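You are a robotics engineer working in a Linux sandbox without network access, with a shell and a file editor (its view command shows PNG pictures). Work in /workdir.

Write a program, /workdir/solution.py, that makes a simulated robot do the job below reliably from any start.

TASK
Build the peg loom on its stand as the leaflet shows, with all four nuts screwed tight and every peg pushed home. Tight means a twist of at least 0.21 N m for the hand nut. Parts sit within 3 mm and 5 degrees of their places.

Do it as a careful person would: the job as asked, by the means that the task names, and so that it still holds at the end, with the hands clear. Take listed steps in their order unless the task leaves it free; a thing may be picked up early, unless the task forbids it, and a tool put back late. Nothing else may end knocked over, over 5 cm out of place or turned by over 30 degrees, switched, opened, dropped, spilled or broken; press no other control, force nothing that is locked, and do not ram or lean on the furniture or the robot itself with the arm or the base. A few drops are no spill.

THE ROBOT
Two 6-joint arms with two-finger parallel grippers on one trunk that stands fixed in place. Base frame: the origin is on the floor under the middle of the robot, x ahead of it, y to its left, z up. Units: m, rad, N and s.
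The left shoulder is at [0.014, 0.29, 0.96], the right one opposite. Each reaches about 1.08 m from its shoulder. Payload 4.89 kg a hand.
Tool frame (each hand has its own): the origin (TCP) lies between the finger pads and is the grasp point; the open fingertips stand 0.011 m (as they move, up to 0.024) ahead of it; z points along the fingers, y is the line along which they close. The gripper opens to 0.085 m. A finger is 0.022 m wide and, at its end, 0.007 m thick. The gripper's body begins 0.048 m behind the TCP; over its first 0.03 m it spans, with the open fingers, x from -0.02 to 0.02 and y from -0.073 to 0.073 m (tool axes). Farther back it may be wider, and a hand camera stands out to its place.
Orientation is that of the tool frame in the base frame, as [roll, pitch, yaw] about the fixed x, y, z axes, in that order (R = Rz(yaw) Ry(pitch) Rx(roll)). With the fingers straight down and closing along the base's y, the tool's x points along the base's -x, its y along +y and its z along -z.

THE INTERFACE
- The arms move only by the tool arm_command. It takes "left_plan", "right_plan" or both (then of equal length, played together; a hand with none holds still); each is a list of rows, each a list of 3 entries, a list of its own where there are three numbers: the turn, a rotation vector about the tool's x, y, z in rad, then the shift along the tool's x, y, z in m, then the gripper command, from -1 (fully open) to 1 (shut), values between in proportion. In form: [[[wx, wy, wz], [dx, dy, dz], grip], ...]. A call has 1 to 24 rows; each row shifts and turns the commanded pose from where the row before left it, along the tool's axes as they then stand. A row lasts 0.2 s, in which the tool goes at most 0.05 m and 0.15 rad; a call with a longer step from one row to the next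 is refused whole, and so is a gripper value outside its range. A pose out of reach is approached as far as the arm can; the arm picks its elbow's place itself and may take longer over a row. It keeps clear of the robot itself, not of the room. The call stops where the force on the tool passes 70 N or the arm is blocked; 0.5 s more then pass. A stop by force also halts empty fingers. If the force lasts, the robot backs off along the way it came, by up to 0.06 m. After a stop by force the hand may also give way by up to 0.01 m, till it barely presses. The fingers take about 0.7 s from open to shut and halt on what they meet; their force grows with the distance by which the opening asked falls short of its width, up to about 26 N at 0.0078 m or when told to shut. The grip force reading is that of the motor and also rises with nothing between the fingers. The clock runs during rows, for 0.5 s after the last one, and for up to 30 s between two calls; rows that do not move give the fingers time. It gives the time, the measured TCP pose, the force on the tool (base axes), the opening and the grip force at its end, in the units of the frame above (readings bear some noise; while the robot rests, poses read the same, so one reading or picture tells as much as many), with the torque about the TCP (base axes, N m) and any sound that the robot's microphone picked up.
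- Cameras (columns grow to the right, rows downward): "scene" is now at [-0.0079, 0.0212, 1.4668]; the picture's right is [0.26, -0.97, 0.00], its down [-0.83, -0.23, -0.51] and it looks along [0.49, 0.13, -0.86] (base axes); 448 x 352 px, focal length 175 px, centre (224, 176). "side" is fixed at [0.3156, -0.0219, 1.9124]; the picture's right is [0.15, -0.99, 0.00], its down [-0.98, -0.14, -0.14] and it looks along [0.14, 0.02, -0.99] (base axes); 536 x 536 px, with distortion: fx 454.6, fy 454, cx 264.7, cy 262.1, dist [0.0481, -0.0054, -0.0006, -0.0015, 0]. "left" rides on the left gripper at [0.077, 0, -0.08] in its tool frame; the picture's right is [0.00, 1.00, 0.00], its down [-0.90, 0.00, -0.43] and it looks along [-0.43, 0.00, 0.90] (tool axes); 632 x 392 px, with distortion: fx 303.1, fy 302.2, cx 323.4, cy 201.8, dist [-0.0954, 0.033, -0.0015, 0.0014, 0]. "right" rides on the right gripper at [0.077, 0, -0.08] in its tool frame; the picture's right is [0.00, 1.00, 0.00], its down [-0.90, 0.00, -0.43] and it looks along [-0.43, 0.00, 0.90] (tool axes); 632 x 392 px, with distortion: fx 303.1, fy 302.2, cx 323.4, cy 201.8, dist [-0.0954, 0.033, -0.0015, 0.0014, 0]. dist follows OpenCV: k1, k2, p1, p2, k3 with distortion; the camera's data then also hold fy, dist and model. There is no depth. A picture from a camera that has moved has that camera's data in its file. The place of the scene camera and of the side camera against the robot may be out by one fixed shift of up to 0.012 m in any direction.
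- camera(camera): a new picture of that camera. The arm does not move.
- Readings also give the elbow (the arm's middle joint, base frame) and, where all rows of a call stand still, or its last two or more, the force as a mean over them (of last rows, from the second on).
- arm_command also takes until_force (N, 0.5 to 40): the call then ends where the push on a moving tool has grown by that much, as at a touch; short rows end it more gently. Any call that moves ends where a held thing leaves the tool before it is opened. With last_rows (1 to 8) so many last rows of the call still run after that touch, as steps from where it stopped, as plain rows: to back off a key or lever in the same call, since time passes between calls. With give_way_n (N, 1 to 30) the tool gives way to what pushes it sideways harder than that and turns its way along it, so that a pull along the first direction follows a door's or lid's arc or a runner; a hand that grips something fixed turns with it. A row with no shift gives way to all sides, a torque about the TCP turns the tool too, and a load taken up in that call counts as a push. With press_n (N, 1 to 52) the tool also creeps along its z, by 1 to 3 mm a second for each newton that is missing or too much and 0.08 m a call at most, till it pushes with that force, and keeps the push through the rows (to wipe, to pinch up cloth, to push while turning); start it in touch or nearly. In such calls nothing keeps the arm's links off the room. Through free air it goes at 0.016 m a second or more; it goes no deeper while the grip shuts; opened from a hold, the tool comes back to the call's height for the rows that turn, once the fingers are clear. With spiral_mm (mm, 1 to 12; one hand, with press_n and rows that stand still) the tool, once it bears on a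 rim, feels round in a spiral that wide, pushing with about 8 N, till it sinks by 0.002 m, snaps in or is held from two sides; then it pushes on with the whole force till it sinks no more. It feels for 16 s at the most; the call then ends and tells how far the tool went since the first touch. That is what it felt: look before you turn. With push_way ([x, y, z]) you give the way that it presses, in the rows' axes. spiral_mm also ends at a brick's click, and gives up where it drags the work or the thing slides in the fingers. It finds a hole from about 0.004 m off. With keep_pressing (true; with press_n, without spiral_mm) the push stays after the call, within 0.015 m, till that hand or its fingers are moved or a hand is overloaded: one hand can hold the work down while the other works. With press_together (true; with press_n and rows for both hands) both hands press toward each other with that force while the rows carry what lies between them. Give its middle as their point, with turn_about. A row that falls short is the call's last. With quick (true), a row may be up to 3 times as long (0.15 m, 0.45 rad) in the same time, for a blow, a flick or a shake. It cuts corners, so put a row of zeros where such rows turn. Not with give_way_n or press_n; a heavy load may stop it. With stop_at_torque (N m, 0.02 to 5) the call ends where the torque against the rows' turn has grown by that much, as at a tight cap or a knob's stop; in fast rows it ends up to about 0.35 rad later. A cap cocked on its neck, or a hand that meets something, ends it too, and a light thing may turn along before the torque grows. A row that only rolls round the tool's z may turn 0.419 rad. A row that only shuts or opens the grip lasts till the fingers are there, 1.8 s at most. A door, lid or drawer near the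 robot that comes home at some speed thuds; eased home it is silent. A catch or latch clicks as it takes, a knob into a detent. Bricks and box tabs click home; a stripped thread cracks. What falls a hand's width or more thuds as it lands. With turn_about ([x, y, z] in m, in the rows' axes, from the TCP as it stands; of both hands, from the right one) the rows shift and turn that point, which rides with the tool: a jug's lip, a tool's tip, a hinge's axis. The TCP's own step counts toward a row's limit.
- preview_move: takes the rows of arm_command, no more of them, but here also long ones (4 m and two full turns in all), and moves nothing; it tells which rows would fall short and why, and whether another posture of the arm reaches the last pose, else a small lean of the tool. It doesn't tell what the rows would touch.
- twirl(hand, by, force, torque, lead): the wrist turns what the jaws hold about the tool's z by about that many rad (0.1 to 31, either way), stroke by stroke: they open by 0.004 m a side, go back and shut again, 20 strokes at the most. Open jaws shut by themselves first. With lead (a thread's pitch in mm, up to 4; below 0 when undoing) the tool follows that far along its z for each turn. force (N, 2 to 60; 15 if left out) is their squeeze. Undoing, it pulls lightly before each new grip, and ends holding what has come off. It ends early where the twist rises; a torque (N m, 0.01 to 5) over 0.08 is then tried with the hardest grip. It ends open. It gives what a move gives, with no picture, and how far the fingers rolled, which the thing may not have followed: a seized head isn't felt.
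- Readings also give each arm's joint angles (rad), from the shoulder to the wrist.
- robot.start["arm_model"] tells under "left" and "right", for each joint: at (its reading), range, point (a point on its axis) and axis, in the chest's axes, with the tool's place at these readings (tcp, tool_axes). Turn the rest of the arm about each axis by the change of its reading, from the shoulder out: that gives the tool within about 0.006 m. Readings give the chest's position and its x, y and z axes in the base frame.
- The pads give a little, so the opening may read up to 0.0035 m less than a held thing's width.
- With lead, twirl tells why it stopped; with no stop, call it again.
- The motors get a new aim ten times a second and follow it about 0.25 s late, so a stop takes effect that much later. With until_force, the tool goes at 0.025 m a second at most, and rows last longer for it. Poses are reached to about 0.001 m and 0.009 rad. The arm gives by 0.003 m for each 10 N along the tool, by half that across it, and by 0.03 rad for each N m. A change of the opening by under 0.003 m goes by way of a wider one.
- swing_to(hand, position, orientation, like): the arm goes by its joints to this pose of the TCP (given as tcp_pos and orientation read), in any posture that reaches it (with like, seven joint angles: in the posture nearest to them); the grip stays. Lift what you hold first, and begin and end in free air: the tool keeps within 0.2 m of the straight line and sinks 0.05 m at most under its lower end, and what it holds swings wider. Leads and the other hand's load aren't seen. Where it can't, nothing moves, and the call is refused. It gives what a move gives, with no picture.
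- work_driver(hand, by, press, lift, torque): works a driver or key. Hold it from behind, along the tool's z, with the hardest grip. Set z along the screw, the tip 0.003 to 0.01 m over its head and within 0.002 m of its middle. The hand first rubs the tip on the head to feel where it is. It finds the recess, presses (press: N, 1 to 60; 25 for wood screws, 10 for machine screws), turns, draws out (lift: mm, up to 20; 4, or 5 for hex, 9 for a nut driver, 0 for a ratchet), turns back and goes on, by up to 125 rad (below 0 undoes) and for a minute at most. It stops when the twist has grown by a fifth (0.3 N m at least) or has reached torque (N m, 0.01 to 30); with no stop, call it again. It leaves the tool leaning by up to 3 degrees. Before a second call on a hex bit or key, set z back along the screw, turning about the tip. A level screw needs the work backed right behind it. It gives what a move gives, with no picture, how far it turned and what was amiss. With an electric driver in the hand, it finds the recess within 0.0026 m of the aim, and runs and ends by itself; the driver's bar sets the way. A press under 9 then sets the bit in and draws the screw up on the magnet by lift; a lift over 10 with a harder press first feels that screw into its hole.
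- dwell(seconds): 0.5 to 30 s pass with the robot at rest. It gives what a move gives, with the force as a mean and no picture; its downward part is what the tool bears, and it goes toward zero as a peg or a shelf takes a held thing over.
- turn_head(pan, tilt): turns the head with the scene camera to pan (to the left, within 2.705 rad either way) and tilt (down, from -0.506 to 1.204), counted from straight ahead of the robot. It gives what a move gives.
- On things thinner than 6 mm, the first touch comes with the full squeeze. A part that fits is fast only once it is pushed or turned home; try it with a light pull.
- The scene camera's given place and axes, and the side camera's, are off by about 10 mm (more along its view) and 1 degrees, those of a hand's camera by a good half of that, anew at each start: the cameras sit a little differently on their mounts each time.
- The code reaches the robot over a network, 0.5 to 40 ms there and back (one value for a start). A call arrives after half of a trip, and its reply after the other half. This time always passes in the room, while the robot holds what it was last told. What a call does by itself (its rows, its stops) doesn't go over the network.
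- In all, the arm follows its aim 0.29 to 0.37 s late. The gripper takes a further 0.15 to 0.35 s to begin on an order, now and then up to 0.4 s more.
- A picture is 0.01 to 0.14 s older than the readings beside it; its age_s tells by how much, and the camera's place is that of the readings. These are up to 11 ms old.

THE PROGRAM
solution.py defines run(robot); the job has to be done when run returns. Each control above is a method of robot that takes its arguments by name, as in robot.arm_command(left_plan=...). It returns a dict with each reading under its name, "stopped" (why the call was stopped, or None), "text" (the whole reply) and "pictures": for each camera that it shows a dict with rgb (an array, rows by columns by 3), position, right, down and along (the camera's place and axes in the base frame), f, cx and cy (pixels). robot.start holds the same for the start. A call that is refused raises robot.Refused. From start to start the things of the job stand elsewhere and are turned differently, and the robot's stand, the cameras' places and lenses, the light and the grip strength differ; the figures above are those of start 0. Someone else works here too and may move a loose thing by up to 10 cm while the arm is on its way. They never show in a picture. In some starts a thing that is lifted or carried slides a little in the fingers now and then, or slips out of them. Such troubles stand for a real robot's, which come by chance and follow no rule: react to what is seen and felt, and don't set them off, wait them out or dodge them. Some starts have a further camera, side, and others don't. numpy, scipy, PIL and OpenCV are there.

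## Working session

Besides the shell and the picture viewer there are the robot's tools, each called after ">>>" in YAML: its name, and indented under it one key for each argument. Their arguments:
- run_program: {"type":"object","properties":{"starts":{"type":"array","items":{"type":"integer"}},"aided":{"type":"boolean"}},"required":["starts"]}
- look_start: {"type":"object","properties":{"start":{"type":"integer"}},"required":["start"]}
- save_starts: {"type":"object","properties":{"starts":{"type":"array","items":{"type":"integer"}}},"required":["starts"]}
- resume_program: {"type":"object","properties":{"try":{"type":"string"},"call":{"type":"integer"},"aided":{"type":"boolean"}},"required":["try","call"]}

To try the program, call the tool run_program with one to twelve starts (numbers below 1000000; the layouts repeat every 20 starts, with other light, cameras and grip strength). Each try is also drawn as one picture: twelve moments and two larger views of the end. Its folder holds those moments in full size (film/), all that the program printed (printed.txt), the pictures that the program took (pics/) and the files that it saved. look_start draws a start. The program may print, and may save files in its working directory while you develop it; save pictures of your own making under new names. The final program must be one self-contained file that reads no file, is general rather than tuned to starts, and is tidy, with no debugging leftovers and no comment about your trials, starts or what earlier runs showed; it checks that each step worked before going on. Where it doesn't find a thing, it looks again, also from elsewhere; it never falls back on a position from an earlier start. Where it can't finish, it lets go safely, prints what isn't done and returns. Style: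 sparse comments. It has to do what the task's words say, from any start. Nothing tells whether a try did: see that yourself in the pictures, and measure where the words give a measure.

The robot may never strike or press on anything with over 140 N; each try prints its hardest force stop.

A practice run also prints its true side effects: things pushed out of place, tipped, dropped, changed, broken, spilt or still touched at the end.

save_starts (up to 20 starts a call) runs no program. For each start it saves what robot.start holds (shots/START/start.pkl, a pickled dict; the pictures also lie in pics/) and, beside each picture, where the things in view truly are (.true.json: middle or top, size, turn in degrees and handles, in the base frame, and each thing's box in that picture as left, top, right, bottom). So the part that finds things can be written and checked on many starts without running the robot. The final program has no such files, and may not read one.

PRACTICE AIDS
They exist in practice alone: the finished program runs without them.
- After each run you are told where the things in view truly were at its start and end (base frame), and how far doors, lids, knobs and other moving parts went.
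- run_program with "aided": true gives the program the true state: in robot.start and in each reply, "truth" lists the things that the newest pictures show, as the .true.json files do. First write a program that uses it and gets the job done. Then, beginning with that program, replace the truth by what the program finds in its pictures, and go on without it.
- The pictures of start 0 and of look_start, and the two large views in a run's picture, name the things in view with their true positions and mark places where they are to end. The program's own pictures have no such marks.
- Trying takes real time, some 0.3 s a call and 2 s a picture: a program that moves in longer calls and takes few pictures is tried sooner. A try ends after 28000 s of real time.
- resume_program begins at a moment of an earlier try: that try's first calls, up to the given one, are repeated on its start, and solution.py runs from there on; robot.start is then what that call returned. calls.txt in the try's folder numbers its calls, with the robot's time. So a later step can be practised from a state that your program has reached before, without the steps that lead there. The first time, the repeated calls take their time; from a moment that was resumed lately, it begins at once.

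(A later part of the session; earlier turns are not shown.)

```bash
cd /workdir && sed -n 1,235p src/e_build.py
```

```text
class Builder:
    def __init__(self, robot):
        self.arms = [Arm(robot, side) for side in ('left', 'right')]
        self.arm, self.bench = None, None

    # Moving

    def use(self, arm):
        if self.arm not in (None, arm):
            self.travel(self.arm.park)
        self.arm = arm

    def travel(self, goal):
        """Goes through free air to a pose, as low as the things on the table allow."""
        arm, q = self.arm, self.arm.solve(goal)
        if q is None:
            raise Trouble(f'the {arm.side} arm does not reach there')
        cloud = np.r_[self.bench.cloud(arm.load), self.bench.clutter] if self.bench else np.zeros((0, 3))
        hand = hand_boxes(max(arm.width, 0.0425 * (1 - arm.order)))

        def room(T):
            gap = gaps(T, hand, cloud)
            return np.minimum(gap, gaps(T @ arm.hold, np.array([span(arm.load.shape.half)]), cloud)) if arm.load else gap

        need = np.minimum(np.minimum(room(arm.T), room(goal)), 0.02) - 0.003
        floor = min(lowest(arm.T, hand), lowest(goal, hand), self.bench.table + 0.03) - 0.003 if self.bench else 0
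        for z in [0, *np.arange(max(arm.p[2], goal[2, 3]), HIGH + 0.08, 0.02)]:
            up, over = (shifted(T, max(z - T[2, 3], 0) * Z) for T in (arm.T, goal))
            path = arm.line(arm.T, up) + arm.line(up, over, arm.twist_to(q)) + arm.line(over, goal)
            if all(lowest(T, hand) > floor and (room(T) >= need).all() for T in path) and all(arm.solve(T) is not None for T in path[::3]):
                break
        else:
            raise Trouble(f'no free way for the {arm.side} arm')
        arm.play(arm.rows(path) + arm.still(3))
        if norm(arm.p - goal[:3, 3]) > 0.02:
            raise Trouble(f'the {arm.side} arm fell short')

    def ranked(self, arm, options, opening, part, hover):
        """Yields the hand poses that are free and within reach, the best first. Options are (penalty, pose)."""
        cloud, hand, rated = self.bench.cloud(part), hand_boxes(opening), []
        for penalty, T in options:
            if T[2, 2] < -0.5 and lowest(T, hand) > self.bench.table + 0.001:
                near = cloud[norm(cloud - T[:3, 3], axis=1) < 0.33]
                room = min(gaps(U, hand, near).min(initial=1) for U in (T, backed(T, 0.02), backed(T, 0.05)))
                if room > 0.001:
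                    wrist = arm.guess(T)[5]
                    rated.append((penalty + 600 * max(0.008 - room, 0) + 0.3 * abs(wrist - arm.q[5]) + 3 * (abs(wrist) > 2.8), T))
        for _, T in sorted(rated, key=lambda item: item[0]):
            if arm.reaches(backed(T, hover), T):
                yield T

    # Looking

    def overview(self, reach=0.0):
        views = []
        for arm, y in ((self.arms[1], -0.15), (self.arms[0], 0.1), (self.arms[0], 0.42)):
            self.use(arm)
            arm.set_opening(0.085)
            for x, pitch in ((0.48, 0.4), (0.62, -0.1)):
                self.travel(pose([x - reach, y * (1 + 4 * reach), HIGH], tool(0, pitch)))
                views.append(arm.look())
        return views

    def survey(self, target, count, distance=0.3):
        """Pictures of a place from several sides."""
        arm, views = self.arm, []
        arm.set_opening(0.085)
        ahead, hand = heading(self.bench.stand.p - arm.points[0]) / 2, hand_boxes(0.085)
        cloud = np.r_[self.bench.cloud(), self.bench.clutter]
        for yaw, pitch, aside, scale in VANTAGES:
            R = tool(ahead + yaw, pitch)
            T = pose(target + R @ (aside * Y - CAMERA - distance * scale * GAZE), R)
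            if gaps(T, hand, cloud).min() > 0.03 and arm.reaches(T):
                self.travel(T)
                views.append(arm.look())
            if len(views) == count:
                break
        return views

    def prepare(self):
        """Finds the things on the table and calibrates both hand cameras on them."""
        for arm in self.arms:
            arm.step(shifted(arm.T, (HIGH - arm.p[2]) * Z), 0.04)
        for arm in self.arms:
            self.use(arm)
        for reach in (0, 0.08, -0.05):
            try:
                self.bench = None
                views = self.overview(reach)
                self.bench = bench = Bench(views)
                for arm in self.arms:
                    self.use(arm)
                    side = [t.p for t in bench.others(bench.stand) if t.shape is not LEAFLET and (t.p - bench.stand.p) @ (-bench.stand.p[1], bench.stand.p[0], 0) * arm.points[0, 1] > 0]
                    aim = bench.stand.p + np.clip(np.mean(side or [bench.stand.p], axis=0) - bench.stand.p, -0.18, 0.18)
                    views += self.survey(aim * (0.92, 1, 1), 7)
                    if bench.calibrate(arm, [view for view in views if view.arm is arm]) > 0.6:
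                        raise Trouble(f'the pictures of the {arm.side} camera do not agree')
                break
            except Trouble as trouble:
                print('looking again:', trouble)
        else:
            raise Trouble('the workplace could not be made out')
        bench.find_leaflets(views)
        bench.update(views, bench.stand.p, 0.5)
        bench.chart(views)
        lines = sorted((0.082, -0.082), key=lambda x: -norm(apply(bench.stand.T, x * X)[:2]))
        if lines[0] < 0:
            bench.place_stand(spun(bench.stand.T, np.pi))

    def search(self, shape, near):
        """Looks around a place, and farther out while no loose part of that shape is known."""
        bench = self.bench
        sweep = [bench.stand.p + turn(a * Z) @ (0.22 * X) for a in (1.6, -1.6, 3.1, -0.7, 0.7)]
        for i, place in enumerate([near, bench.stand.p] + sweep):
            place = np.array([*place[:2], bench.table])
            self.use(min(self.arms, key=lambda arm: abs(arm.distance(place) - 0.5) + 0.15 * (arm is not self.arm)))
            views = self.survey(place, 3, 0.34)
            if views:
                bench.update(views, place, 0.28)
            if bench.missing(shape) <= 0 or (i > 0 and any(part.shape is shape for part in bench.loose)):
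                return

    # Handling

    def grasps(self, part):
        """Hand poses that pinch the part across a level line, with penalties, and the width that they meet."""
        shape, long = part.shape, part.shape.long
        axis = part.T[:3, 0 if long else 2]
        standing = abs(axis[2]) > 0.7
        yaws = np.arange(24) * np.pi / 12 if standing else heading(axis) + np.array([0, np.pi])
        width = 2 * (shape.half[np.abs(part.T[2, 1:3]).argmin() + 1] if long else shape.half[0])
        offsets = (0, 0.02, -0.02, 0.04, -0.04) if long else (0.009,) if shape is PEG and not standing else (0,)
        pitches = (0, 0.25, -0.25, 0.5, -0.5) if part.upright else (0, 0.96, 0.8, -0.6, -0.8)
        tips = max(part.p[2] - (0.0005 if shape is PEG and standing else 0.008 if shape is ROD else 0.0045), self.bench.table + 0.002)
        pads, options = hand_boxes(width)[:2], []
        for yaw, pitch, offset in itertools.product(yaws, pitches[:1 if standing and part.upright else 5], offsets):
            T = pose(part.p + offset * axis, tool(yaw, pitch)) @ pose((0.011 * np.sin(pitch), 0, 0.003 - pads[0, 1, 2]))
            options.append((8 * abs(pitch) + 100 * abs(offset) * long, shifted(T, (tips - lowest(T, pads)) * Z)))
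        return options, width

    @staticmethod
    def places(shape, targets, hold):
        """Hand poses that bring a held part to one of the targets, in any of its equivalent turns."""
        turns = np.arange(24) * np.pi / 12 if shape in (NUT, PEG) and abs(targets[0][1][2, 2]) > 0.9 else (0, np.pi)
        return [(penalty, spun(T, angle) @ inverse(hold)) for penalty, T in targets for angle in turns]

    def plan(self, part, targets):
        """An arm and a grasp with which the part can be taken and brought to one of the targets."""
        options, width = self.grasps(part)
        cost = lambda arm: sum(abs(arm.distance(p) - 0.52) for p in (part.p, targets[0][1][:3, 3])) + 0.15 * (arm is not self.arm)
        for slack, arm in itertools.product((0.014, 0.008), sorted(self.arms, key=cost)):
            for grasp in itertools.islice(self.ranked(arm, options, width + slack, part, 0.08), 12):
                places = self.places(part.shape, targets, inverse(grasp) @ part.T)
                if next(self.ranked(arm, places, width + 0.01, part, 0.06), None) is not None:
                    return arm, inverse(part.T) @ grasp, width, slack
        return None

    def inspect(self, part, grasp, freedoms=FLAT):
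        """Fits a part from above the hand pose that grasps it."""
        arm = self.arm
        for hover in [grasp @ pose((0.03, 0, -0.15))] * part.shape.long + [backed(grasp, 0.08)]:
            if arm.solve(hover) is not None:
                break
        self.travel(hover)
        view = arm.look()
        return best_fit(part, [view], self.bench.others(part), freedoms, 0.008), view

    def take(self, part, arm, grasp, width, slack):
        self.use(arm)
        arm.set_opening(width + slack)
        planned = part.T @ grasp
        fit, _ = self.inspect(part, planned)
        if not fit.good:
            raise Trouble(f'the {part.shape.name} is not where it was')
        round_ = part.shape in (NUT, PEG) and abs(part.T[2, 2]) > 0.7
        if not round_ and fit.T[:3, 2] @ part.T[:3, 2] < 0:
            part.T = fit.T
            raise Trouble(f'the {part.shape.name} lies the other way round')
        grasp = shifted(planned, fit.p - part.p) if round_ else fit.T @ grasp
        part.T, way = fit.T, grasp[:3, 2]
        above = part.cloud[:, 2].max() + 0.006 - lowest(grasp, hand_boxes(width)[:2])
        self.travel(backed(grasp, above / -way[2]))
        arm.settle(backed(grasp, above / -way[2]), 0.001)
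        if arm.advance(grasp, way, 5) > 0.0015:
            raise Trouble(f'the fingers met something beside the {part.shape.name}')
        arm.settle(grasp, 0.0007, 3)
        self.free = arm.force
        arm.grip(0)
        if not -0.0055 < arm.width - width < 0.003:
            arm.grip(width + slack)
            raise Trouble(f'the {part.shape.name} was not caught squarely')
        # The pads centre the part and square it up, so only its pitch and its place along them are as seen.
        seen, meant = inverse(arm.T) @ part.T, inverse(grasp) @ part.T
        pitch = rotvec(seen[:3, :3] @ meant[:3, :3].T)[1]
        arm.load, arm.hold = part, pose(seen[:3, 3] * (1, 0, 1), turn(pitch * Y) @ meant[:3, :3])
        self.width = arm.width

    def lift(self):
        """Raises the held part straight up until it is clear of all that is next to it."""
        arm = self.arm
        cloud, body = self.bench.cloud(arm.load), arm.load.cloud
        near = cloud[cKDTree(body[:, :2]).query(cloud[:, :2])[0] < 0.012, 2]
        arm.step(shifted(arm.T, np.clip(near.max(initial=0) + 0.02 - body[:, 2].min(), 0.035, 0.08) * Z))

    def holding(self):
        return self.arm.load is not None and abs(self.arm.width - self.width) < 0.005

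    def release(self):
        arm, part = self.arm, self.arm.load
        arm.grip(self.width + 0.011)
        arm.load = None
        arm.step(backed(arm.T, 0.015))
        arm.step(backed(arm.T, 0.03))
        return part

    def set_down(self, targets):
        """Puts the held part on the table."""
        arm = self.arm
        goal = next(self.ranked(arm, self.places(arm.load.shape, targets, arm.hold), self.width + 0.011, arm.load, 0.06), None)
        if goal is None:
            raise Trouble(f'no free place for the {arm.load.shape.name}')
        self.travel(shifted(goal, 0.035 * Z))
        arm.settle(shifted(goal, 0.01 * Z), 0.002)
        free = arm.force
        arm.advance(shifted(goal, -0.003 * Z), -Z, 3, 0.002)
        arm.relax(free)
        part = self.release()
        part.T = shifted(part.T, (self.bench.table - part.cloud[:, 2].min()) * Z)

    def relay(self, part, turns):
        """Moves a part to a free place on the table, in one of these orientations; False if that can't be done."""
        spots = self.bench.spots(part, turns)
        targets = spots[:4] + spots[4:400:20]
```

```bash
cd /workdir && sed -n 236,460p src/e_build.py
```

```text
        way = targets and self.plan(part, targets)
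        if way:
            self.take(part, *way)
            self.lift()
            self.set_down(targets)
        return bool(way)

    def set_upright(self, part):
        if not self.relay(part, [np.eye(3)]) and not self.relay(part, [turn(a * Z) @ part.T[:3, :3] for a in np.arange(4) * np.pi / 4]):
            raise Trouble(f'the {part.shape.name} can not be set upright')

    # Assembling

    def check_hold(self, view):
        """Takes a slide of the part between the pads into account."""
        arm = self.arm
        if not self.holding():
            raise Trouble(f'the {arm.load.shape.name} has slipped out')
        freedoms = np.array([[*Z, 0, 0, 0], [*arm.R[:, 0], 0, 0, 0], [0, 0, 0, *arm.R[:, 1]]])[:3 if arm.load.shape in (RAIL, BAR) else 1]
        fits = [best_fit(Thing(arm.load.shape, shifted(arm.load.T, -drop * Z)), [view], [], freedoms, 0.003) for drop in (0, 0.004, 0.008)]
        fit = max(fits, key=lambda f: f.score + 0.05 * (f is fits[0]))
        self.note('hold', fit, np.r_[arm.R.T @ (fit.p - arm.load.p), rotvec(fit.T[:3, :3] @ arm.load.T[:3, :3].T) @ arm.R[:, 1]])
        if fit.good:
            arm.load.T, arm.hold = fit.T, inverse(arm.T) @ pose(fit.p, fit.T[:3, :3] if arm.load.shape.long else arm.load.T[:3, :3])

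    def aim(self, seat):
        """Measures the loom and the held part from above; gives the hand pose that seats the part."""
        arm, bench, part = self.arm, self.bench, self.arm.load
        options = self.places(part.shape, [(0, bench.stand.T @ seat)], arm.hold)
        if part.shape is NUT:
            options = [(abs(arm.guess(T)[5] + 2.4), T) for _, T in options]
        goal = next(self.ranked(arm, options, self.width + 0.011, part, 0.06), None)
        if goal is None:
            raise Trouble(f'the place of the {part.shape.name} is out of reach')
        seat = inverse(bench.stand.T) @ goal @ arm.hold
        hover = shifted(goal, (ENTRY[part.shape] + 0.045) * Z)
        aside = shifted(hover, bench.stand.T[:3, :3] @ (seat[:3, 3] * (0, -1, 0)) if part.shape is RAIL else 0.03 * goal[:3, 0])
        self.travel(aside if part.shape.long and arm.solve(aside) is not None else hover)
        view = arm.look()
        self.check_hold(view)
        if not bench.measure_loom([view]):
            raise Trouble('the stand is not where it was')
        target = bench.stand.T @ seat
        if part.shape in (BAR, NUT, PEG):
            bars = sorted((t for t in bench.built if t.shape is BAR), key=lambda t: norm(t.p - target[:3, 3]))
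            guide = {BAR: bench.stand, PEG: bars and bars[0], NUT: Thing(STUD, pose([*target[:2, 3], bench.table]))}[part.shape]
            fit = Fit(guide, [view], bench.others(guide, bench.stand), FLAT, 0.002)
            closer = fit.T @ inverse(guide.T) @ target
            self.note('guide', fit, np.r_[closer[:2, 3] - target[:2, 3], rotvec(closer[:3, :3] @ target[:3, :3].T)[2]])
            if fit.quality > 0.5 and norm(closer[:3, 3] - target[:3, 3]) < 0.0015 and part.shape is not NUT:
                target = closer
        return target @ inverse(arm.hold)

    def note(self, *args):
        pass

    def insert(self, goal):
        """Lowers the held part onto its studs or into its notches or hole; False if it stays above its seat."""
        arm, part = self.arm, self.arm.load
        entry, seat = ENTRY[part.shape], (goal @ arm.hold)[2, 3]
        self.travel(shifted(goal, (entry + 0.012) * Z))
        arm.settle(shifted(goal, (entry + 0.003) * Z), 0.00045)
        self.note('above', None, np.r_[(arm.p - goal[:3, 3])[:2], rotvec(arm.R @ goal[:3, :3].T)])
        free, force, start = arm.force, PUSH[part.shape], arm.q[5]
        home = 0.0079 if part.shape is NUT else 0.0012
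        arm.press(force)
        self.note('insert', None, np.r_[(arm.p - goal[:3, 3])[:2], part.p[2] - seat, (arm.force - free) / 1000])
        if part.shape is NUT:
            self.twist(self.wrist_range(goal)[1] - start, press_n=force)
            self.note('first turn', None, np.r_[(arm.p - goal[:3, 3])[:2], part.p[2] - seat, (arm.q[5] - start) / 1000, (arm.force - free) / 1000])
        if part.p[2] - seat > home:
            self.check_hold(arm.look())
        if part.p[2] - seat > home and part.shape is NUT:
            self.twist(start - arm.q[5])
            return False
        if part.p[2] - seat > entry - 0.003 and part.shape is not NUT:
            arm.press(force, 4, spiral_mm=3)
            self.note('spiral', None, np.r_[(arm.p - goal[:3, 3])[:2], part.p[2] - seat, (arm.force - free) / 1000])
        if part.p[2] - seat > home or part.shape is PEG:
            arm.press(1.6 * force, 5)
            self.note('harder', None, np.r_[(arm.p - goal[:3, 3])[:2], part.p[2] - seat, (arm.force - free) / 1000])
        done = part.p[2] - seat < home
        arm.relax(free)
        return done

    def twist(self, angle, **options):
        arm, count = self.arm, int(abs(angle) / 0.4) + 1
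        lead = PITCH * angle / (2 * np.pi) * ('stop_at_torque' in options)
        return arm.play([[[0, 0, angle / count], [0, 0, lead / count], arm.order]] * count + arm.still(2), **options)

    def wrist_range(self, T):
        """The wrist angles between which the hand can turn about the vertical at T."""
        arm = self.arm
        cloud, hand = self.bench.cloud(arm.load), hand_boxes(self.width + 0.011)
        ends = [arm.q[5], arm.q[5]]
        for i, step in enumerate((-0.2, 0.2)):
            while abs(ends[i] + step) < 2.8 and gaps(spun(pose(T[:3, 3], arm.R), arm.q[5] - ends[i] - step), hand, cloud).min() > 0.003:
                ends[i] += step
        return ends

    def tighten(self, nut):
        """Runs a nut down its stud stroke by stroke until it takes the torque."""
        way = self.plan(nut, [(0, nut.T)])
        if way is None:
            raise Trouble('the nut is out of reach')
        self.take(nut, *way)
        arm, free = self.arm, self.free
        goal, (low, high) = pose([*nut.p[:2], arm.p[2]]), self.wrist_range(arm.T)
        height, torques, strained = nut.seat[2, 3], [0], 0
        for _ in range(70):
            if arm.q[5] > high - 0.05:
                arm.relax(free)
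                arm.grip(self.width + 0.011)
                self.twist(low - arm.q[5])
                arm.settle(pose(goal[:3, 3] + (nut.seat[2, 3] - height) * Z, turn(swing(arm.R[:, 2], -Z)) @ arm.R), 0.0007, 3)
                arm.grip(0)
            start = arm.q[5]
            if strained or abs(arm.torque[2]) > 0.1 and nut.seat[2, 3] < NUT_SEAT + 0.001:
                self.twist(np.clip(1.1 * (TORQUE - abs(arm.torque[2])), 0.01, 0.15))
                strained += (arm.q[5] - start) * (abs(arm.torque[2]) > 0.15)
            else:
                self.twist(high - start, stop_at_torque=0.12)
            nut.seat = shifted(nut.seat, -min(PITCH * (arm.q[5] - start) / (2 * np.pi), nut.seat[2, 3] - NUT_SEAT) * Z)
            self.note('stroke %d' % bool(arm.stopped), None, np.r_[arm.p - goal[:3, 3], nut.seat[2, 3] - NUT_SEAT, np.r_[arm.q[5] - start, arm.torque[2], arm.force - free] / 1000])
            torques.append(abs(arm.torque[2]))
            if min(torques[-3:]) > TORQUE - 0.05 or strained > 0.7 or not self.holding() or norm((arm.p - goal[:3, 3])[:2]) > 0.005:
                break
        self.twist(-0.02)
        arm.relax(free)
        self.release()
        self.bench.place_stand(self.bench.stand.T)
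        if np.mean(torques[-3:]) < 0.25:
            raise Trouble('the nut does not get tight')
        self.confirm(nut, nut.seat)
        return True

    def confirm(self, part, seat):
        """Looks whether the part just let go of sits in its place."""
        bench = self.bench
        part.T = pose([*part.p[:2], bench.table + seat[2, 3]], turn(swing(part.T[:3, 2] * np.sign(part.T[2, 2]), Z)) @ part.T[:3, :3])
        fit, view = self.inspect(part, backed(self.arm.T, -0.045))
        bench.measure_loom([view])
        part.T = fit.T
        self.note('seated', fit, fit.p - (bench.stand.T @ seat)[:3, 3])
        if not fit.good or norm(fit.p - (bench.stand.T @ seat)[:3, 3]) > 0.0025:
            raise Trouble(f'the {part.shape.name} is not in its place')

    def install(self, shape, seat):
        bench = self.bench
        target = [(0, bench.stand.T @ seat)]
        parts = sorted((t for t in bench.loose if t.shape is shape), key=lambda t: (not t.upright, norm(t.p - target[0][1][:3, 3])))
        if not parts:
            raise Trouble(f'no loose {shape.name} is in sight')
        for part in parts:
            way = part.upright and self.plan(part, target)
            if way:
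                break
        else:
            self.place = parts[0].p
            if parts[0].upright:
                self.relay(parts[0], [turn(a * Z) for a in np.arange(4) * np.pi / 4])
            else:
                self.set_upright(parts[0])
            return False
        self.place = part.p
        self.take(part, *way)
        for _ in range(2):
            self.lift()
            if self.insert(self.aim(seat)):
                break
        else:
            raise Trouble(f'the {shape.name} does not go in')
        seat = shifted(seat, 0.0066 * Z) if shape is NUT else seat
        self.release()
        self.confirm(part, seat)
        bench.loose.remove(part)
        part.seat = seat
        bench.built.append(part)
        return True

    def recover(self, shape):
        arm = self.arm
        if self.holding() and arm.load.seat is None:
            self.lift()
            self.set_down(self.bench.spots(arm.load, [turn(a * Z) @ (np.eye(3) if arm.load.upright else arm.load.T[:3, :3]) for a in np.arange(4) * np.pi / 4])[:200:8])
            self.place = arm.p
        elif self.holding():
            self.release()
        else:
            if arm.load in self.bench.loose:
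                self.place = arm.p
                self.bench.loose.remove(arm.load)
            arm.load = None
            arm.step(backed(arm.T, 0.05))
        self.search(shape, self.place)

    def persist(self, shape, action, *arguments):
        for _ in range(8):
            try:
                if action(*arguments):
                    return
            except Trouble as trouble:
                print('trying again:', trouble)
                self.recover(shape)
        raise Trouble(f'gave up on a {shape.name}')

    def build(self):
        self.prepare()
        for shape, seat in STEPS[len(self.bench.built):]:
            self.place = self.bench.stand.p
            self.persist(shape, self.install, shape, seat)
            if shape is NUT:
                self.persist(shape, self.tighten, self.bench.built[-1])
        self.travel(self.arm.park)

    def work(self):
        try:
            self.build()
        except Trouble as trouble:
            print('not finished:', trouble)


def run(robot):
    Builder(robot).work()
```

```bash
cd /workdir && cat devtail.py x1.py x2.py lg.py dev.py ed.py; ls runs; ls runs/030_start5 | head -30
```

```text
# ---- development only ----
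import pickle, time, os, traceback, copy
np.set_printoptions(precision=2, suppress=True, linewidth=170)
LOG = open('log.txt', 'a')
T0 = time.time()
SH = {s.name: s for s in (STAND, BLOCK, BAR, RAIL, ROD, NUT, PEG, LEAFLET, RACK)}


class Proxy:
    def __init__(self, robot):
        self.robot, self.start, self.n, self.t, self.truth, self.pics = robot, robot.start, 0, 0, None, 0

    def __getattr__(self, name):
        def call(**k):
            self.n += 1
            r = getattr(self.robot, name)(**k)
            self.t = r.get('time_s', self.t)
            if r.get('truth'):
                self.truth = r['truth']
            if name == 'camera':
                self.pics += 1
            if r.get('stopped'):
                log('   stop:', r['stopped'][:150], {x: k[x] for x in k if 'plan' not in x})
            snd = [l for l in r.get('text', '').split('\n') if re.search('sound|thud|click|crack', l)]
            if snd:
                log('   sound:', snd)
            return r
        return call


def log(*a):
    print('%4d %4.0f %4.0f' % (PROXY.n, PROXY.t, time.time() - T0), *a, file=LOG, flush=True)


def _note(self, label, fit, values):
    log('  ', label, '' if fit is None else 'q%.2f m%.2f n%d' % (fit.quality, fit.marks, fit.count), 1000 * np.asarray(values))


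Builder.note = Bench.note = _note
_print = print


def print(*a, **k):
    if 'file' not in k:
        log('PRINT', *a)
    _print(*a, **k)


def dump(b):
    th = lambda t: (t.shape.name, t.T, t.seat)
    B = b.bench
    return dict(start={k: v for k, v in b.arms[0].start0.items()}, arm=b.arms.index(b.arm), arms=[(a.mount, a.tone, a.order) for a in b.arms],
                table=B.table, clutter=B.clutter, border=B.border, stand=th(B.stand), fixtures=[th(t) for t in B.fixtures],
                loose=[th(t) for t in B.loose], built=[th(t) for t in B.built], extra={k: v for k, v in vars(b).items() if k not in ('arms', 'arm', 'bench', 'robot') and isinstance(v, (int, float, str, np.ndarray))})


def restore(robot, S):
    def th(x):
        t = Thing(SH[x[0]], x[1])
        t.seat = x[2]
        return t
    now = robot.start
    robot.start = S['start']
    b = Builder(robot)
    for a, (m, tone, order) in zip(b.arms, S['arms']):
        a.mount, a.tone, a.order, a.start0 = m, tone, order, S['start']
        if now is not None and 'left_tcp_pos' in now:
            a.read(now)
    b.arm = b.arms[S['arm']]
    B = b.bench = Bench.__new__(Bench)
    B.table, B.clutter, B.border, B.stand = S['table'], S['clutter'], S['border'], th(S['stand'])
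    B.fixtures, B.loose, B.built = ([th(x) for x in S[k]] for k in ('fixtures', 'loose', 'built'))
    vars(b).update(S['extra'])
    return b


def traced(cls, name, show=lambda *a: ''):
    f = getattr(cls, name)

    def g(self, *a, **k):
        log(name, show(self, *a))
        try:
            return f(self, *a, **k)
        except Trouble as t:
            log(' !', name, t)
            raise
    setattr(cls, name, g)


def _install(self, shape, seat):
    pickle.dump(dump(self), open('state_%04d.pkl' % PROXY.n, 'wb'))
    return '%s %s built %d loose %s' % (shape.name, seat[:2, 3] * 1000, len(self.bench.built), ''.join(t.shape.name[:2] + ('' if t.upright else '*') + ' ' for t in self.bench.loose))


traced(Builder, 'install', _install)
traced(Builder, 'take', lambda s, part, arm, g, w, slack: '%s %s at %s slack %.3f' % (arm.side, part.shape.name, part.p * 1000, slack))
for _n in ('search', 'recover', 'relay', 'set_down', 'tighten', 'overview', 'survey'):
    traced(Builder, _n)
traced(Bench, 'update')
_look = Arm.look


def look(self):
    reply = self.robot.camera(camera=self.side)
    pickle.dump(dict(side=self.side, T=self.T, width=self.width, mount=self.mount, tone=self.tone, pic={**reply['pictures'][self.side], 'rgb': cv2.imencode('.png', reply['pictures'][self.side]['rgb'])[1]}, truth=reply.get('truth'),
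                     things=[(t.shape.name, t.T) for t in BUILDER.bench.things] if BUILDER.bench else None, load=self.load and (self.load.shape.name, self.load.T)), open('view_%04d.pkl' % PROXY.n, 'wb'))
    log('   look', self.side, PROXY.pics)
    return View(reply['pictures'][self.side], self)


Arm.look = look
_Builder = Builder


def run(robot):
    global PROXY, BUILDER, Builder
    PROXY = Proxy(robot)
    if RESUME:
        PROXY.n = int(RESUME[-8:-4])
        Builder = _Builder
        BUILDER = restore(PROXY, pickle.load(open(RESUME, 'rb')))
        BUILDER.prepare = lambda: None
    else:
        BUILDER = _Builder(PROXY)
        for a in BUILDER.arms:
            a.start0 = {k: v for k, v in robot.start.items() if k != 'pictures'}
    if EXTRA:
        return EXTRA(BUILDER)
    try:
        BUILDER.work()
    except BaseException:
        log(traceback.format_exc())
        _print('CRASH', traceback.format_exc()[-300:])
    log('end')


def EXTRA(b):
    arm = b.arm = min(b.arms, key=lambda a: a.p[2])
    b.width = arm.width
    arm.order = 1.0
    bench = b.bench
    nut = Thing(NUT, pose([0.3766, 0.2837, bench.table + 0.065]))
    home = arm.T
    log('start', arm.side, arm.p, arm.width, arm.q[5])

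    def probe(tag, n=5):
        t = []
        for i in range(n):
            r = PROXY.arm_command(**{arm.side + '_plan': arm.still(1)})
            arm.read(r)
            t.append(arm.torque[2])
        log(tag, 'q %.3f w %.1f gf %.1f T %.2f sd %.2f' % (arm.q[5], 1000 * arm.width, r[arm.side + '_grasp_force'], np.mean(t), np.std(t)), 'F', np.array(r[arm.side + '_mean force']))

    def see(tag):
        T = arm.T
        arm.grip(0.044)
        arm.step(shifted(T, 0.08 * Z))
        v = arm.look()
        bench.measure_loom([v])
        nut.T = pose(apply(bench.stand.T, [0.082, 0.1, 0.065]))
        f = best_fit(nut, [v], [], FLAT, 0.003)
        log(tag, 'SEE stand %.3f nut rel %.3f q%.2f' % (heading(bench.stand.T[:3, 0]), wrap(heading(bench.stand.T[:3, 0]) - heading(f.T[:3, 0]), np.pi / 3), f.quality))
        G = pose([*nut.p[:2], bench.table + 0.084], T[:3, :3])
        arm.step(shifted(G, 0.02 * Z))
        arm.settle(G, 0.0005)

    def back(to):
        b.twist(to - arm.q[5])
        arm.settle(pose([*nut.p[:2], bench.table + 0.084], turn(swing(arm.R[:, 2], -Z)) @ arm.R), 0.0005)

    b.twist(4.2, stop_at_torque=3)
    probe('run')
    see('before')
    back(-1)
    arm.grip(0)
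    for i in range(16):
        b.twist(0.1)
        probe('step %d' % i, 4)
    see('after steps')
    arm.grip(0)
    b.twist(-1.2)
    see('undone')
    for torque in (0.25, 0.4):
        r = PROXY.twirl(hand=arm.side, by=3, lead=1.25, torque=torque, force=26)
        arm.read(r)
        log('twirl', torque, r['text'].split('\n')[-3:])
        see('twirl')


_insert = Builder.insert


def insert(self, goal):
    ok = _insert(self, goal)
    if ok and self.arm.load.shape is PEG and len(self.bench.built) in (10, 19):
        for i in range(2):
            self.arm.step(shifted(self.arm.T, 0.002 * Z))
            log('PULL', self.arm.force, 1000 * (self.arm.p - goal[:3, 3]))
        self.arm.press(13)
        self.arm.relax(self.free)
    return ok


Builder.insert = insert
import sys,re,glob
# lg.py RUN [from] [to] [exclude regex]
f=glob.glob('/workdir/runs/%s*/log.txt'%sys.argv[1])[0]
a=int(sys.argv[2]) if len(sys.argv)>2 else 0;b=int(sys.argv[3]) if len(sys.argv)>3 else 99999
ex=sys.argv[4] if len(sys.argv)>4 else 'look|survey'
n=0
for l in open(f):
    m=re.match(r'\s*(\d+) ',l)
    if m and not a<=int(m[1])<=b: continue
    if re.search(ex,l): continue
    if 'stop: ' in l and 'asked' in l: n+=1;continue
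    l=re.sub(r'\s+',' ',l.split(' loose ')[0]).strip()
    w=l.split(' ')
    if m: l=' '.join(w[:1]+w[3:])
    print(('(%d stops) '%n if n else '')+l[:170]);n=0
import sys,glob,pickle,importlib,os,time
src=''.join(open(f).read() for f in sorted(glob.glob('/workdir/src/*.py')))
open('/workdir/full.py','w').write(src)
from full import *
import full
from mont import mont
np.set_printoptions(precision=4,suppress=True,linewidth=170)
DIRS=sorted(glob.glob('/workdir/runs/01[89]_start*'))
class FA:
    def __init__(s,side): s.side=side;s.mount=np.zeros(6);s.load=None;s.tone=np.array([-0.12,-0.13])
def load(d,mounts=True):
    D=pickle.load(open(d+'/data.pkl','rb'));A={s:FA(s) for s in('left','right')};V=[]
    if mounts and os.path.exists(d+'/m.pkl'):
        m=pickle.load(open(d+'/m.pkl','rb'))
        for s in A:A[s].mount=m[s]
    for l in D['log']:
        a=A[l['side']];a.T=l['T'];a.width=l['width'];v=View(l['pic'],a);v.tag=l['tag'];v.side=l['side'];V.append(v)
    return V,D['truth'],A
def bgr(v): return v.rgb[:,:,::-1].astype(np.uint8).copy()
SH={s.name:s for s in (STAND,BLOCK,BAR,RAIL,ROD,NUT,PEG,LEAFLET,RACK)}
def known(d): return [Thing(SH[n],T) for n,T in pickle.load(open(d+'/k.pkl','rb'))]
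def draw(fits,v,k=2,gain=1,crop=None):
    im=cv2.resize(bgr(v),None,fx=k,fy=k,interpolation=cv2.INTER_CUBIC);U=[]
    for f in fits:
        for e in f.edges:
            if e.view is not v: continue
            uv=v.project(apply(f.T,e.points));U.append(uv)
            for p,q,h,w in zip(uv,e.found,e.hit,e.weight):
                P=tuple(int(c) for c in ((p+0.5)*k-0.5)*16);Q=tuple(int(c) for c in ((p+(q-p)*gain+0.5)*k-0.5)*16)
                if gain>1 and w>0.3: cv2.line(im,P,Q,(255,0,255),1,cv2.LINE_AA,4)
                cv2.circle(im,P,16,(255,0,0) if h else (0,0,255),-1,cv2.LINE_AA,4)
    if crop:
        c=(v.project(fits[0].p)*k).astype(int);im=cv2.getRectSubPix(im,(crop,crop),tuple(map(float,c)))
    return im
def plot(b,W,res=0.0025):
    m=Map(W,b.stand.p+[0,0.1,0],0.55,res,b.table+0.01)
    im=sum(v.sample(v.rgb,uv)*ok[...,None] for v,uv,ok in zip(W,m.uv,m.valid))/np.maximum(m.valid.sum(0),1)[...,None]
    im=im[:,:,::-1].astype(np.uint8).copy();px=lambda P:((np.asarray(P)[:,:2]-m.points[0,0,:2])/res).round().astype(np.int32)
    for t in b.things:
        for s in t.shape.solids: cv2.polylines(im,[cv2.convexHull(px(apply(t.T,s.corners)))],True,(0,0,255) if t in b.loose and t.upright else (255,0,255) if t in b.loose else (255,0,0),1)
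    for p in px(b.clutter): cv2.circle(im,tuple(map(int,p)),0,(0,255,255))
    if b.border is not None: cv2.polylines(im,[px(b.border[:,0])],True,(0,255,255),1)
    return im.transpose(1,0,2)[::-1,::-1].copy()
def rv(run,n):
    "view, things, load of a logged run"
    d=pickle.load(open(glob.glob('/workdir/runs/%s*/view_%04d.pkl'%(run,n))[0],'rb'))
    a=FA(d['side']);a.T=d['T'];a.width=d['width'];a.mount=d['mount'];a.tone=d['tone']
    pic=dict(d['pic']);pic['rgb']=cv2.imdecode(pic['rgb'],1)
    v=View(pic,a);v.truth=d['truth']
    things=[Thing(SH[s],T) for s,T in d['things'] or []]
    ld=d['load'] and min((t for t in things if t.shape.name==d['load'][0]),key=lambda t:norm(t.p-d['load'][1][:3,3]))
    return v,things,ld
def views_of(run): return [int(f[-8:-4]) for f in sorted(glob.glob('/workdir/runs/%s*/view_*.pkl'%run))]
def sub(f,*pairs):
    f='/workdir/src/'+f
    s=open(f).read()
    for a,b in pairs:
        assert a in s,(f,a)
        s=s.replace(a,b)
    open(f,'w').write(s)
002_start15
003_start0
004_start0
005_start0
006_start0
007_start0
008_start0
009_start0
010_start0
011_start0
012_start0
013_start0
014_start0
015_start0
016_start0
017_start0
018_start15
018_start7
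019_start21
019_start22
019_start24
019_start26
019_start29
019_start31
019_start33
019_start34
019_start37
019_start38
020_start7
021_start0
021_start3
022_start0
023_start0
024_start0
025_start0
026_start0
027_start0
028_start0
029_start0
030_start0
030_start2
030_start5
031_start2
log.txt
pics
printed.txt
solution.py
state_0054.pkl
state_0109.pkl
state_0132.pkl
state_0159.pkl
state_0207.pkl
state_0258.pkl
state_0295.pkl
state_0318.pkl
state_0406.pkl
state_0491.pkl
state_0581.pkl
state_0667.pkl
state_0692.pkl
state_0716.pkl
state_0745.pkl
state_0769.pkl
view_0005.pkl
view_0007.pkl
view_0010.pkl
view_0012.pkl
view_0014.pkl
view_0016.pkl
view_0019.pkl
view_0022.pkl
view_0025.pkl
view_0027.pkl
```

```bash
cd /workdir && python lg.py 030_start5 50 500 | cut -c1-150; cat runs/030_start5/printed.txt | tail -20
```

```text
54 update
54 loom w0.93 q0.97 m0.50 n1179 [ 0.06 -0.03 -1.51]
54 install rail [ 0. 100.] built 0
55 take left rail at [390.15 381.61 748.28] slack 0.014
68 hold q0.62 m0.97 n168 [ 0.72 -0. -1.68 1.2 ]
68 loom w0.90 q0.97 m0.50 n420 [-0.14 -0.05 0.8 ]
72 above [-0.07 -0.51 0.54 -0.84 -5.01]
76 insert [ 0.93 -0.31 1.77 -1.5 0.4 6.2 ]
77 hold q0.84 m0.69 n170 [-0.03 0. -0.22 1.53]
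78 harder [ 0.93 -0.31 1.99 -4.4 -0.6 13. ]
82 hold q0.56 m0.89 n190 [-0.6 0. 0.44 -3.45]
82 loom w0.88 q0.97 m0.50 n413 [ 0.05 -0. -0.65]
88 above [-0.39 -0.25 1.41 -2.81 -4.36]
92 insert [-0.09 -0.45 1.31 -2.7 0.6 9.9 ]
93 hold q0.84 m0.79 n169 [ 0.24 0. -0.43 -0.44]
94 harder [-0.09 -0.45 1.78 0.4 1.2 10.4 ]
96 ! install the rail does not go in
96 PRINT trying again: the rail does not go in
96 recover
97 set_down
(1 stops) 103 search
109 update
109 loom w0.71 q0.96 m0.50 n308 [-0.32 -0.26 1.42]
109 install rail [ 0. 100.] built 0
109 take left rail at [684.45 417.81 748.52] slack 0.014
120 hold q0.58 m0.92 n197 [-0.21 -0. -1.16 -3.38]
120 loom w0.85 q0.96 m0.50 n403 [ 0.35 -0.01 2.11]
122 above [-0.08 0.25 -2.03 -0.41 1.12]
126 insert [-0.08 0.65 1.11 -2.7 0.8 12.9 ]
132 loom w0.80 q0.92 m0.50 n409 [-0.64 -0.11 0.56]
132 seated q0.94 m0.96 n214 [-0.48 1.02 0. ]
132 install rail [ 0. -100.] built 1
133 take left rail at [335.59 515.7 748.28] slack 0.014
143 hold q0.59 m0.94 n199 [-0.03 0. -1.45 -1.36]
143 loom w0.53 q0.68 m0.67 n548 [0.06 0.1 2.19]
146 above [-0.05 -0.42 -3.55 0.83 3.37]
150 insert [ 0.75 -0.02 1.35 -0.9 0.9 7.7 ]
151 hold q0.75 m0.90 n200 [0.11 0. 0.09 0.2 ]
152 harder [ 0.75 -0.02 1.16 -2.6 2.5 14. ]
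159 loom w0.60 q0.73 m0.68 n550 [0. 0.23 0.66]
159 seated q0.69 m0.96 n214 [-0.48 -0.22 0. ]
159 install bar [82. 0.] built 2
160 take left bar at [393.7 439.02 748.28] slack 0.014
170 hold q0.67 m0.95 n166 [ 0.11 0. -1.75 4.6 ]
170 loom w0.63 q0.81 m0.73 n494 [-0.76 0.23 3.72]
170 guide q0.86 m0.50 n260 [ 0.26 -0.81 -5.54]
172 above [-0.23 -0.24 -0.61 -3.56 3.33]
175 insert [ 0.27 -0.24 1.55 -0.8 -0.5 6.8 ]
176 hold q0.82 m0.96 n166 [ 0.35 0. -0.12 -0.1 ]
177 harder [ 0.37 -0.24 1.68 -2.5 1. 12.3 ]
183 hold q0.73 m0.95 n166 [-0.3 0. -0.2 -4.98]
183 loom w0.66 q0.80 m0.65 n471 [-0.19 -0.01 -0.95]
183 guide q0.76 m0.50 n237 [ 0.33 -0.38 -3.42]
186 above [ 0.1 -0.24 -2.58 -1.45 2.14]
189 insert [ 0.4 -0.44 1.77 -0.8 -2.1 7.3 ]
190 hold q0.93 m0.94 n164 [ 0.27 -0. 0.49 -1.01]
191 harder [ 0.5 -0.44 1.29 -3.2 1. 13.1 ]
193 ! install the bar does not go in
193 PRINT trying again: the bar does not go in
193 recover
194 set_down
(1 stops) 201 search
207 update
207 loom w0.76 q0.86 m0.74 n519 [ 0.32 -0.18 -4.88]
207 install bar [82. 0.] built 2
207 take left bar at [633.43 418.69 748.74] slack 0.014
218 hold q0.62 m0.91 n166 [-0.22 -0. -1.17 -3.12]
218 loom w0.67 q0.82 m0.73 n473 [-0.16 0.34 4.35]
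218 guide q0.77 m0.50 n242 [ 0.31 -0.47 -3.91]
223 above [ 0.28 -0.29 2.13 -4.31 -0.85]
226 insert [ 0.98 -0.59 1.53 -2.8 0.6 7.4 ]
227 hold q0.76 m0.95 n165 [0.28 0. 0.01 3.6 ]
228 harder [ 0.98 -0.69 1.42 -2.3 1.1 13.1 ]
234 hold q0.66 m0.84 n164 [ -0.86 0. 0.09 -11.62]
234 loom w0.65 q0.81 m0.69 n469 [ 0.06 -0.07 0.12]
234 guide q0.75 m0.50 n236 [ 0.22 -0.56 -5.21]
236 above [-0.32 -0.07 1.34 -0.08 0.36]
239 insert [-0.32 -0.27 1.43 -2. -2.7 7.9 ]
240 hold q0.74 m0.89 n165 [ 0.47 -0. -0.02 8.43]
241 harder [-0.22 -0.27 1.45 -1.3 -0.4 13.5 ]
244 ! install the bar does not go in
244 PRINT trying again: the bar does not go in
244 recover
245 set_down
(1 stops) 252 search
258 update
258 loom w0.79 q0.90 m0.68 n517 [ 0.39 -0.08 -2.5 ]
258 install bar [82. 0.] built 2
258 take left bar at [634.24 417.27 748.8 ] slack 0.014
270 hold q0.74 m0.97 n167 [ 0.15 0.01 -0.99 2.88]
270 loom w0.63 q0.81 m0.72 n471 [-0.36 0.29 4.93]
270 guide q0.79 m0.50 n236 [ 0.07 -1.14 -6.63]
272 above [-0.07 0.19 3.79 2.38 1.33]
275 insert [ 0.23 -0.21 1.72 -2.1 1.9 7.2 ]
276 hold q0.86 m0.94 n170 [ 0.4 -0. 0.21 2.22]
277 harder [ 0.43 -0.21 1.41 -1.5 -1.4 11.8 ]
283 hold q0.78 m0.90 n168 [-1.12 -0. 0.15 -8.7 ]
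283 loom w0.65 q0.80 m0.68 n475 [-0.14 -0.06 -1.62]
283 guide q0.77 m0.50 n243 [ 0.18 -0.32 -2.95]
285 above [-0.07 -0.14 -3.69 2.62 -1.73]
288 insert [ 0.63 -0.74 1.15 -1.4 -0.2 8.9 ]
295 loom w0.61 q0.81 m0.69 n608 [ 0.28 0.14 -0.96]
295 seated q0.94 m0.97 n270 [ 0.13 -0.32 0. ]
295 install bar [-82. 0.] built 3
295 take left bar at [495.44 601.2 748.28] slack 0.014
305 hold q0.79 m0.97 n166 [ 0.6 -0. -1.6 -6.12]
305 loom w0.69 q0.85 m0.82 n611 [ 1.05 -0.21 -1.84]
305 guide q0.87 m0.50 n248 [-0.55 -0.08 -3.2 ]
308 above [ 0.42 0.15 0.68 -3.64 4.29]
311 insert [ 0.42 -0.15 1.11 -1.8 -0.1 9.9 ]
318 loom w0.66 q0.84 m0.83 n776 [-0.15 -0.1 -0.27]
318 seated q0.85 m0.97 n269 [-0.61 -0.38 0. ]
318 install nut [ 82. 100.] built 4
319 take left nut at [312.6 68.12 748.28] slack 0.014
331 hold q0.82 m0.80 n92 [-0. -0. -0.31 0. ]
331 loom w0.57 q0.85 m0.72 n566 [-1.24 0.45 -0.84]
331 guide q0.74 m0.50 n18 [ 0.09 -0.29 5.2 ]
336 above [-0.1 -0.37 -2.98 -4.05 -3.46]
338 insert [0. 0.13 7.51 0.3 0.3 2.6 ]
339 first turn [-1.2 -0.77 6.61 5.01 -3.2 -2.9 3.8 ]
346 loom w0.69 q0.84 m0.93 n543 [-0.62 -0.65 5.31]
346 seated q0.81 m0.90 n71 [ 0.5 -0.42 0. ]
346 tighten
346 take left nut at [570.39 312.77 810.88] slack 0.014
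359 stroke 0 [-0.76 -0.27 -0.8 5.53 5.4 0.01 -0.7 -0.2 0.8 ]
363 stroke 0 [-0.16 0.33 -2.4 4.45 5.4 0.02 -0.1 -1.5 0.6 ]
368 stroke 0 [ 0.54 0.43 -3.1 3.38 5.4 0.01 1.8 1.3 1.2 ]
377 stroke 0 [ 0.24 0.13 -4.5 2.31 5.39 0.03 0.4 -1.8 2.3 ]
383 stroke 0 [ 0.54 -0.27 -5.4 1.23 5.4 -0.02 0.9 -1.5 0.7 ]
389 stroke 0 [ 0.24 0.23 -6.2 0.16 5.41 0.03 -0.3 -0.5 3.3 ]
(1 stops) 394 stroke 1 [ 0.14 0.33 -5.6 0.05 0.55 -0.27 1. 0.6 -0.3 ]
395 stroke 0 [ 0.14 0.33 -5.6 0.04 0.03 0.23 -0.1 -1.1 0.4 ]
396 stroke 0 [ 0.14 0.23 -5.6 0.02 0.1 0.32 -1. -0.9 1.8 ]
397 stroke 0 [ 0.14 0.23 -5.6 0.02 0.02 0.25 0.3 -0.9 0.2 ]
398 stroke 0 [ 0.24 0.13 -5.6 0. 0.08 0.46 -1.4 -0.7 1.8 ]
399 stroke 0 [ 0.14 0.63 -5.7 0. 0.01 0.44 -0.4 0.1 -0.4 ]
400 stroke 0 [ 0.34 0.43 -5.7 0. 0.01 0.36 -1.3 -1.3 3.8 ]
406 loom w0.69 q0.79 m0.85 n618 [-0.5 2.19 -5.36]
406 seated q0.88 m0.71 n70 [ 0.5 -0.8 0. ]
406 install nut [ 82. -100.] built 5
407 take left nut at [ 355. -148.66 748.28] slack 0.014
418 hold q0.70 m0.94 n86 [-0.01 -0.01 -1.12 0. ]
418 loom w0.50 q0.65 m0.78 n390 [-0.86 -0.54 0.94]
418 guide q0.74 m0.50 n18 [ 0.15 -0.45 0.47]
422 above [0.3 0.2 2.45 5.65 2.69]
423 insert [-0.5 -0.4 8.22 -0.4 -3.2 4.4 ]
424 first turn [-1.6 -0.7 7.22 5.2 -3.5 -0.5 4.7 ]
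432 loom w0.57 q0.73 m0.78 n818 [-0.81 1.26 -2.69]
432 seated q0.81 m0.90 n71 [-0.04 -1.08 0. ]
432 tighten
432 take left nut at [556.8 114.73 810.88] slack 0.014
441 stroke 0 [ 0.3 0.19 -0.1 6.56 0.2 0.02 1.3 -0.6 -0.6 ]
445 stroke 0 [ 0.1 0.19 -0.9 5.49 5.4 0.04 -0.2 3.5 0. ]
450 stroke 0 [-0.3 -0.11 -1.7 4.41 5.41 0.01 -0.5 -3.6 2.2 ]
456 stroke 0 [ 0.1 -0.31 -3.4 3.33 5.4 0.06 -1.8 -0.9 -0.2 ]
460 stroke 0 [ 0.7 -0.31 -4.3 2.26 5.4 0.02 1.2 -1. 3.2 ]
466 stroke 0 [ 0. 0.29 -5.4 1.19 5.4 0.02 1.1 -3.8 -0.3 ]
(1 stops) 471 stroke 1 [-0.6 -0.51 -6.7 0.11 5.39 -0.1 0.8 0. -0.5 ]
(1 stops) 476 stroke 1 [ 0.1 -0.21 -6.1 0.09 0.09 -0.29 1.1 -1. -0.7 ]
477 stroke 0 [-0.2 -0.31 -6.1 0.09 0.01 0.27 -1.7 -2.5 -0.5 ]
478 stroke 0 [-0.6 -0.51 -6.2 0.08 0.06 0.38 0.3 0.3 -0.5 ]
479 stroke 0 [-0.8 -0.81 -6.2 0.08 0.01 0.43 1.3 -1.5 -1.9 ]
480 stroke 0 [-1.1 -1.01 -6.3 0.08 0.01 0.18 -1.6 -1.2 1.7 ]
481 stroke 0 [-1. -0.61 -6.3 0.05 0.14 0.46 -0.1 -4. -0.5 ]
482 stroke 0 [-1. -0.51 -6.3 0.05 0.01 0.49 -2.5 -1.7 -0.3 ]
483 stroke 0 [-0.6 -0.41 -6.3 0.04 0.01 0.38 -4.3 -1.9 1.9 ]
491 loom w0.50 q0.61 m0.61 n592 [ 1.06 0.39 -15.84]
491 seated q0.84 m0.90 n69 [0.05 0.03 0. ]
491 install nut [-82. 100.] built 6
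492 take left nut at [ 297.31 -150.1 748.28] slack 0.014
trying again: the rail does not go in
trying again: the bar does not go in
trying again: the bar does not go in
```

```bash
cd /workdir && ls start0 start0/pics v | head -60; cat start0/pics/000_scene.json | head -40
```

```text
start0:
pics

start0/pics:
000_left.json
000_left.png
000_right.json
000_right.png
000_scene.json
000_scene.png
000_side.json
000_side.png

v:
a.png
b.png
l15.png
l5.png
m15.png
m21.png
m22.png
m24.png
m26.png
m29.png
m31.png
m33.png
m34.png
m37.png
m38.png
mt7.png
{"position": [-0.0079, 0.0212, 1.4668], "right": [0.262, -0.9651, 0.0], "down": [-0.8318, -0.2258, -0.5071], "along": [0.4894, 0.1329, -0.8619], "f": 175.3, "cx": 224.0, "cy": 176.0, "age_s": 0.02}
```

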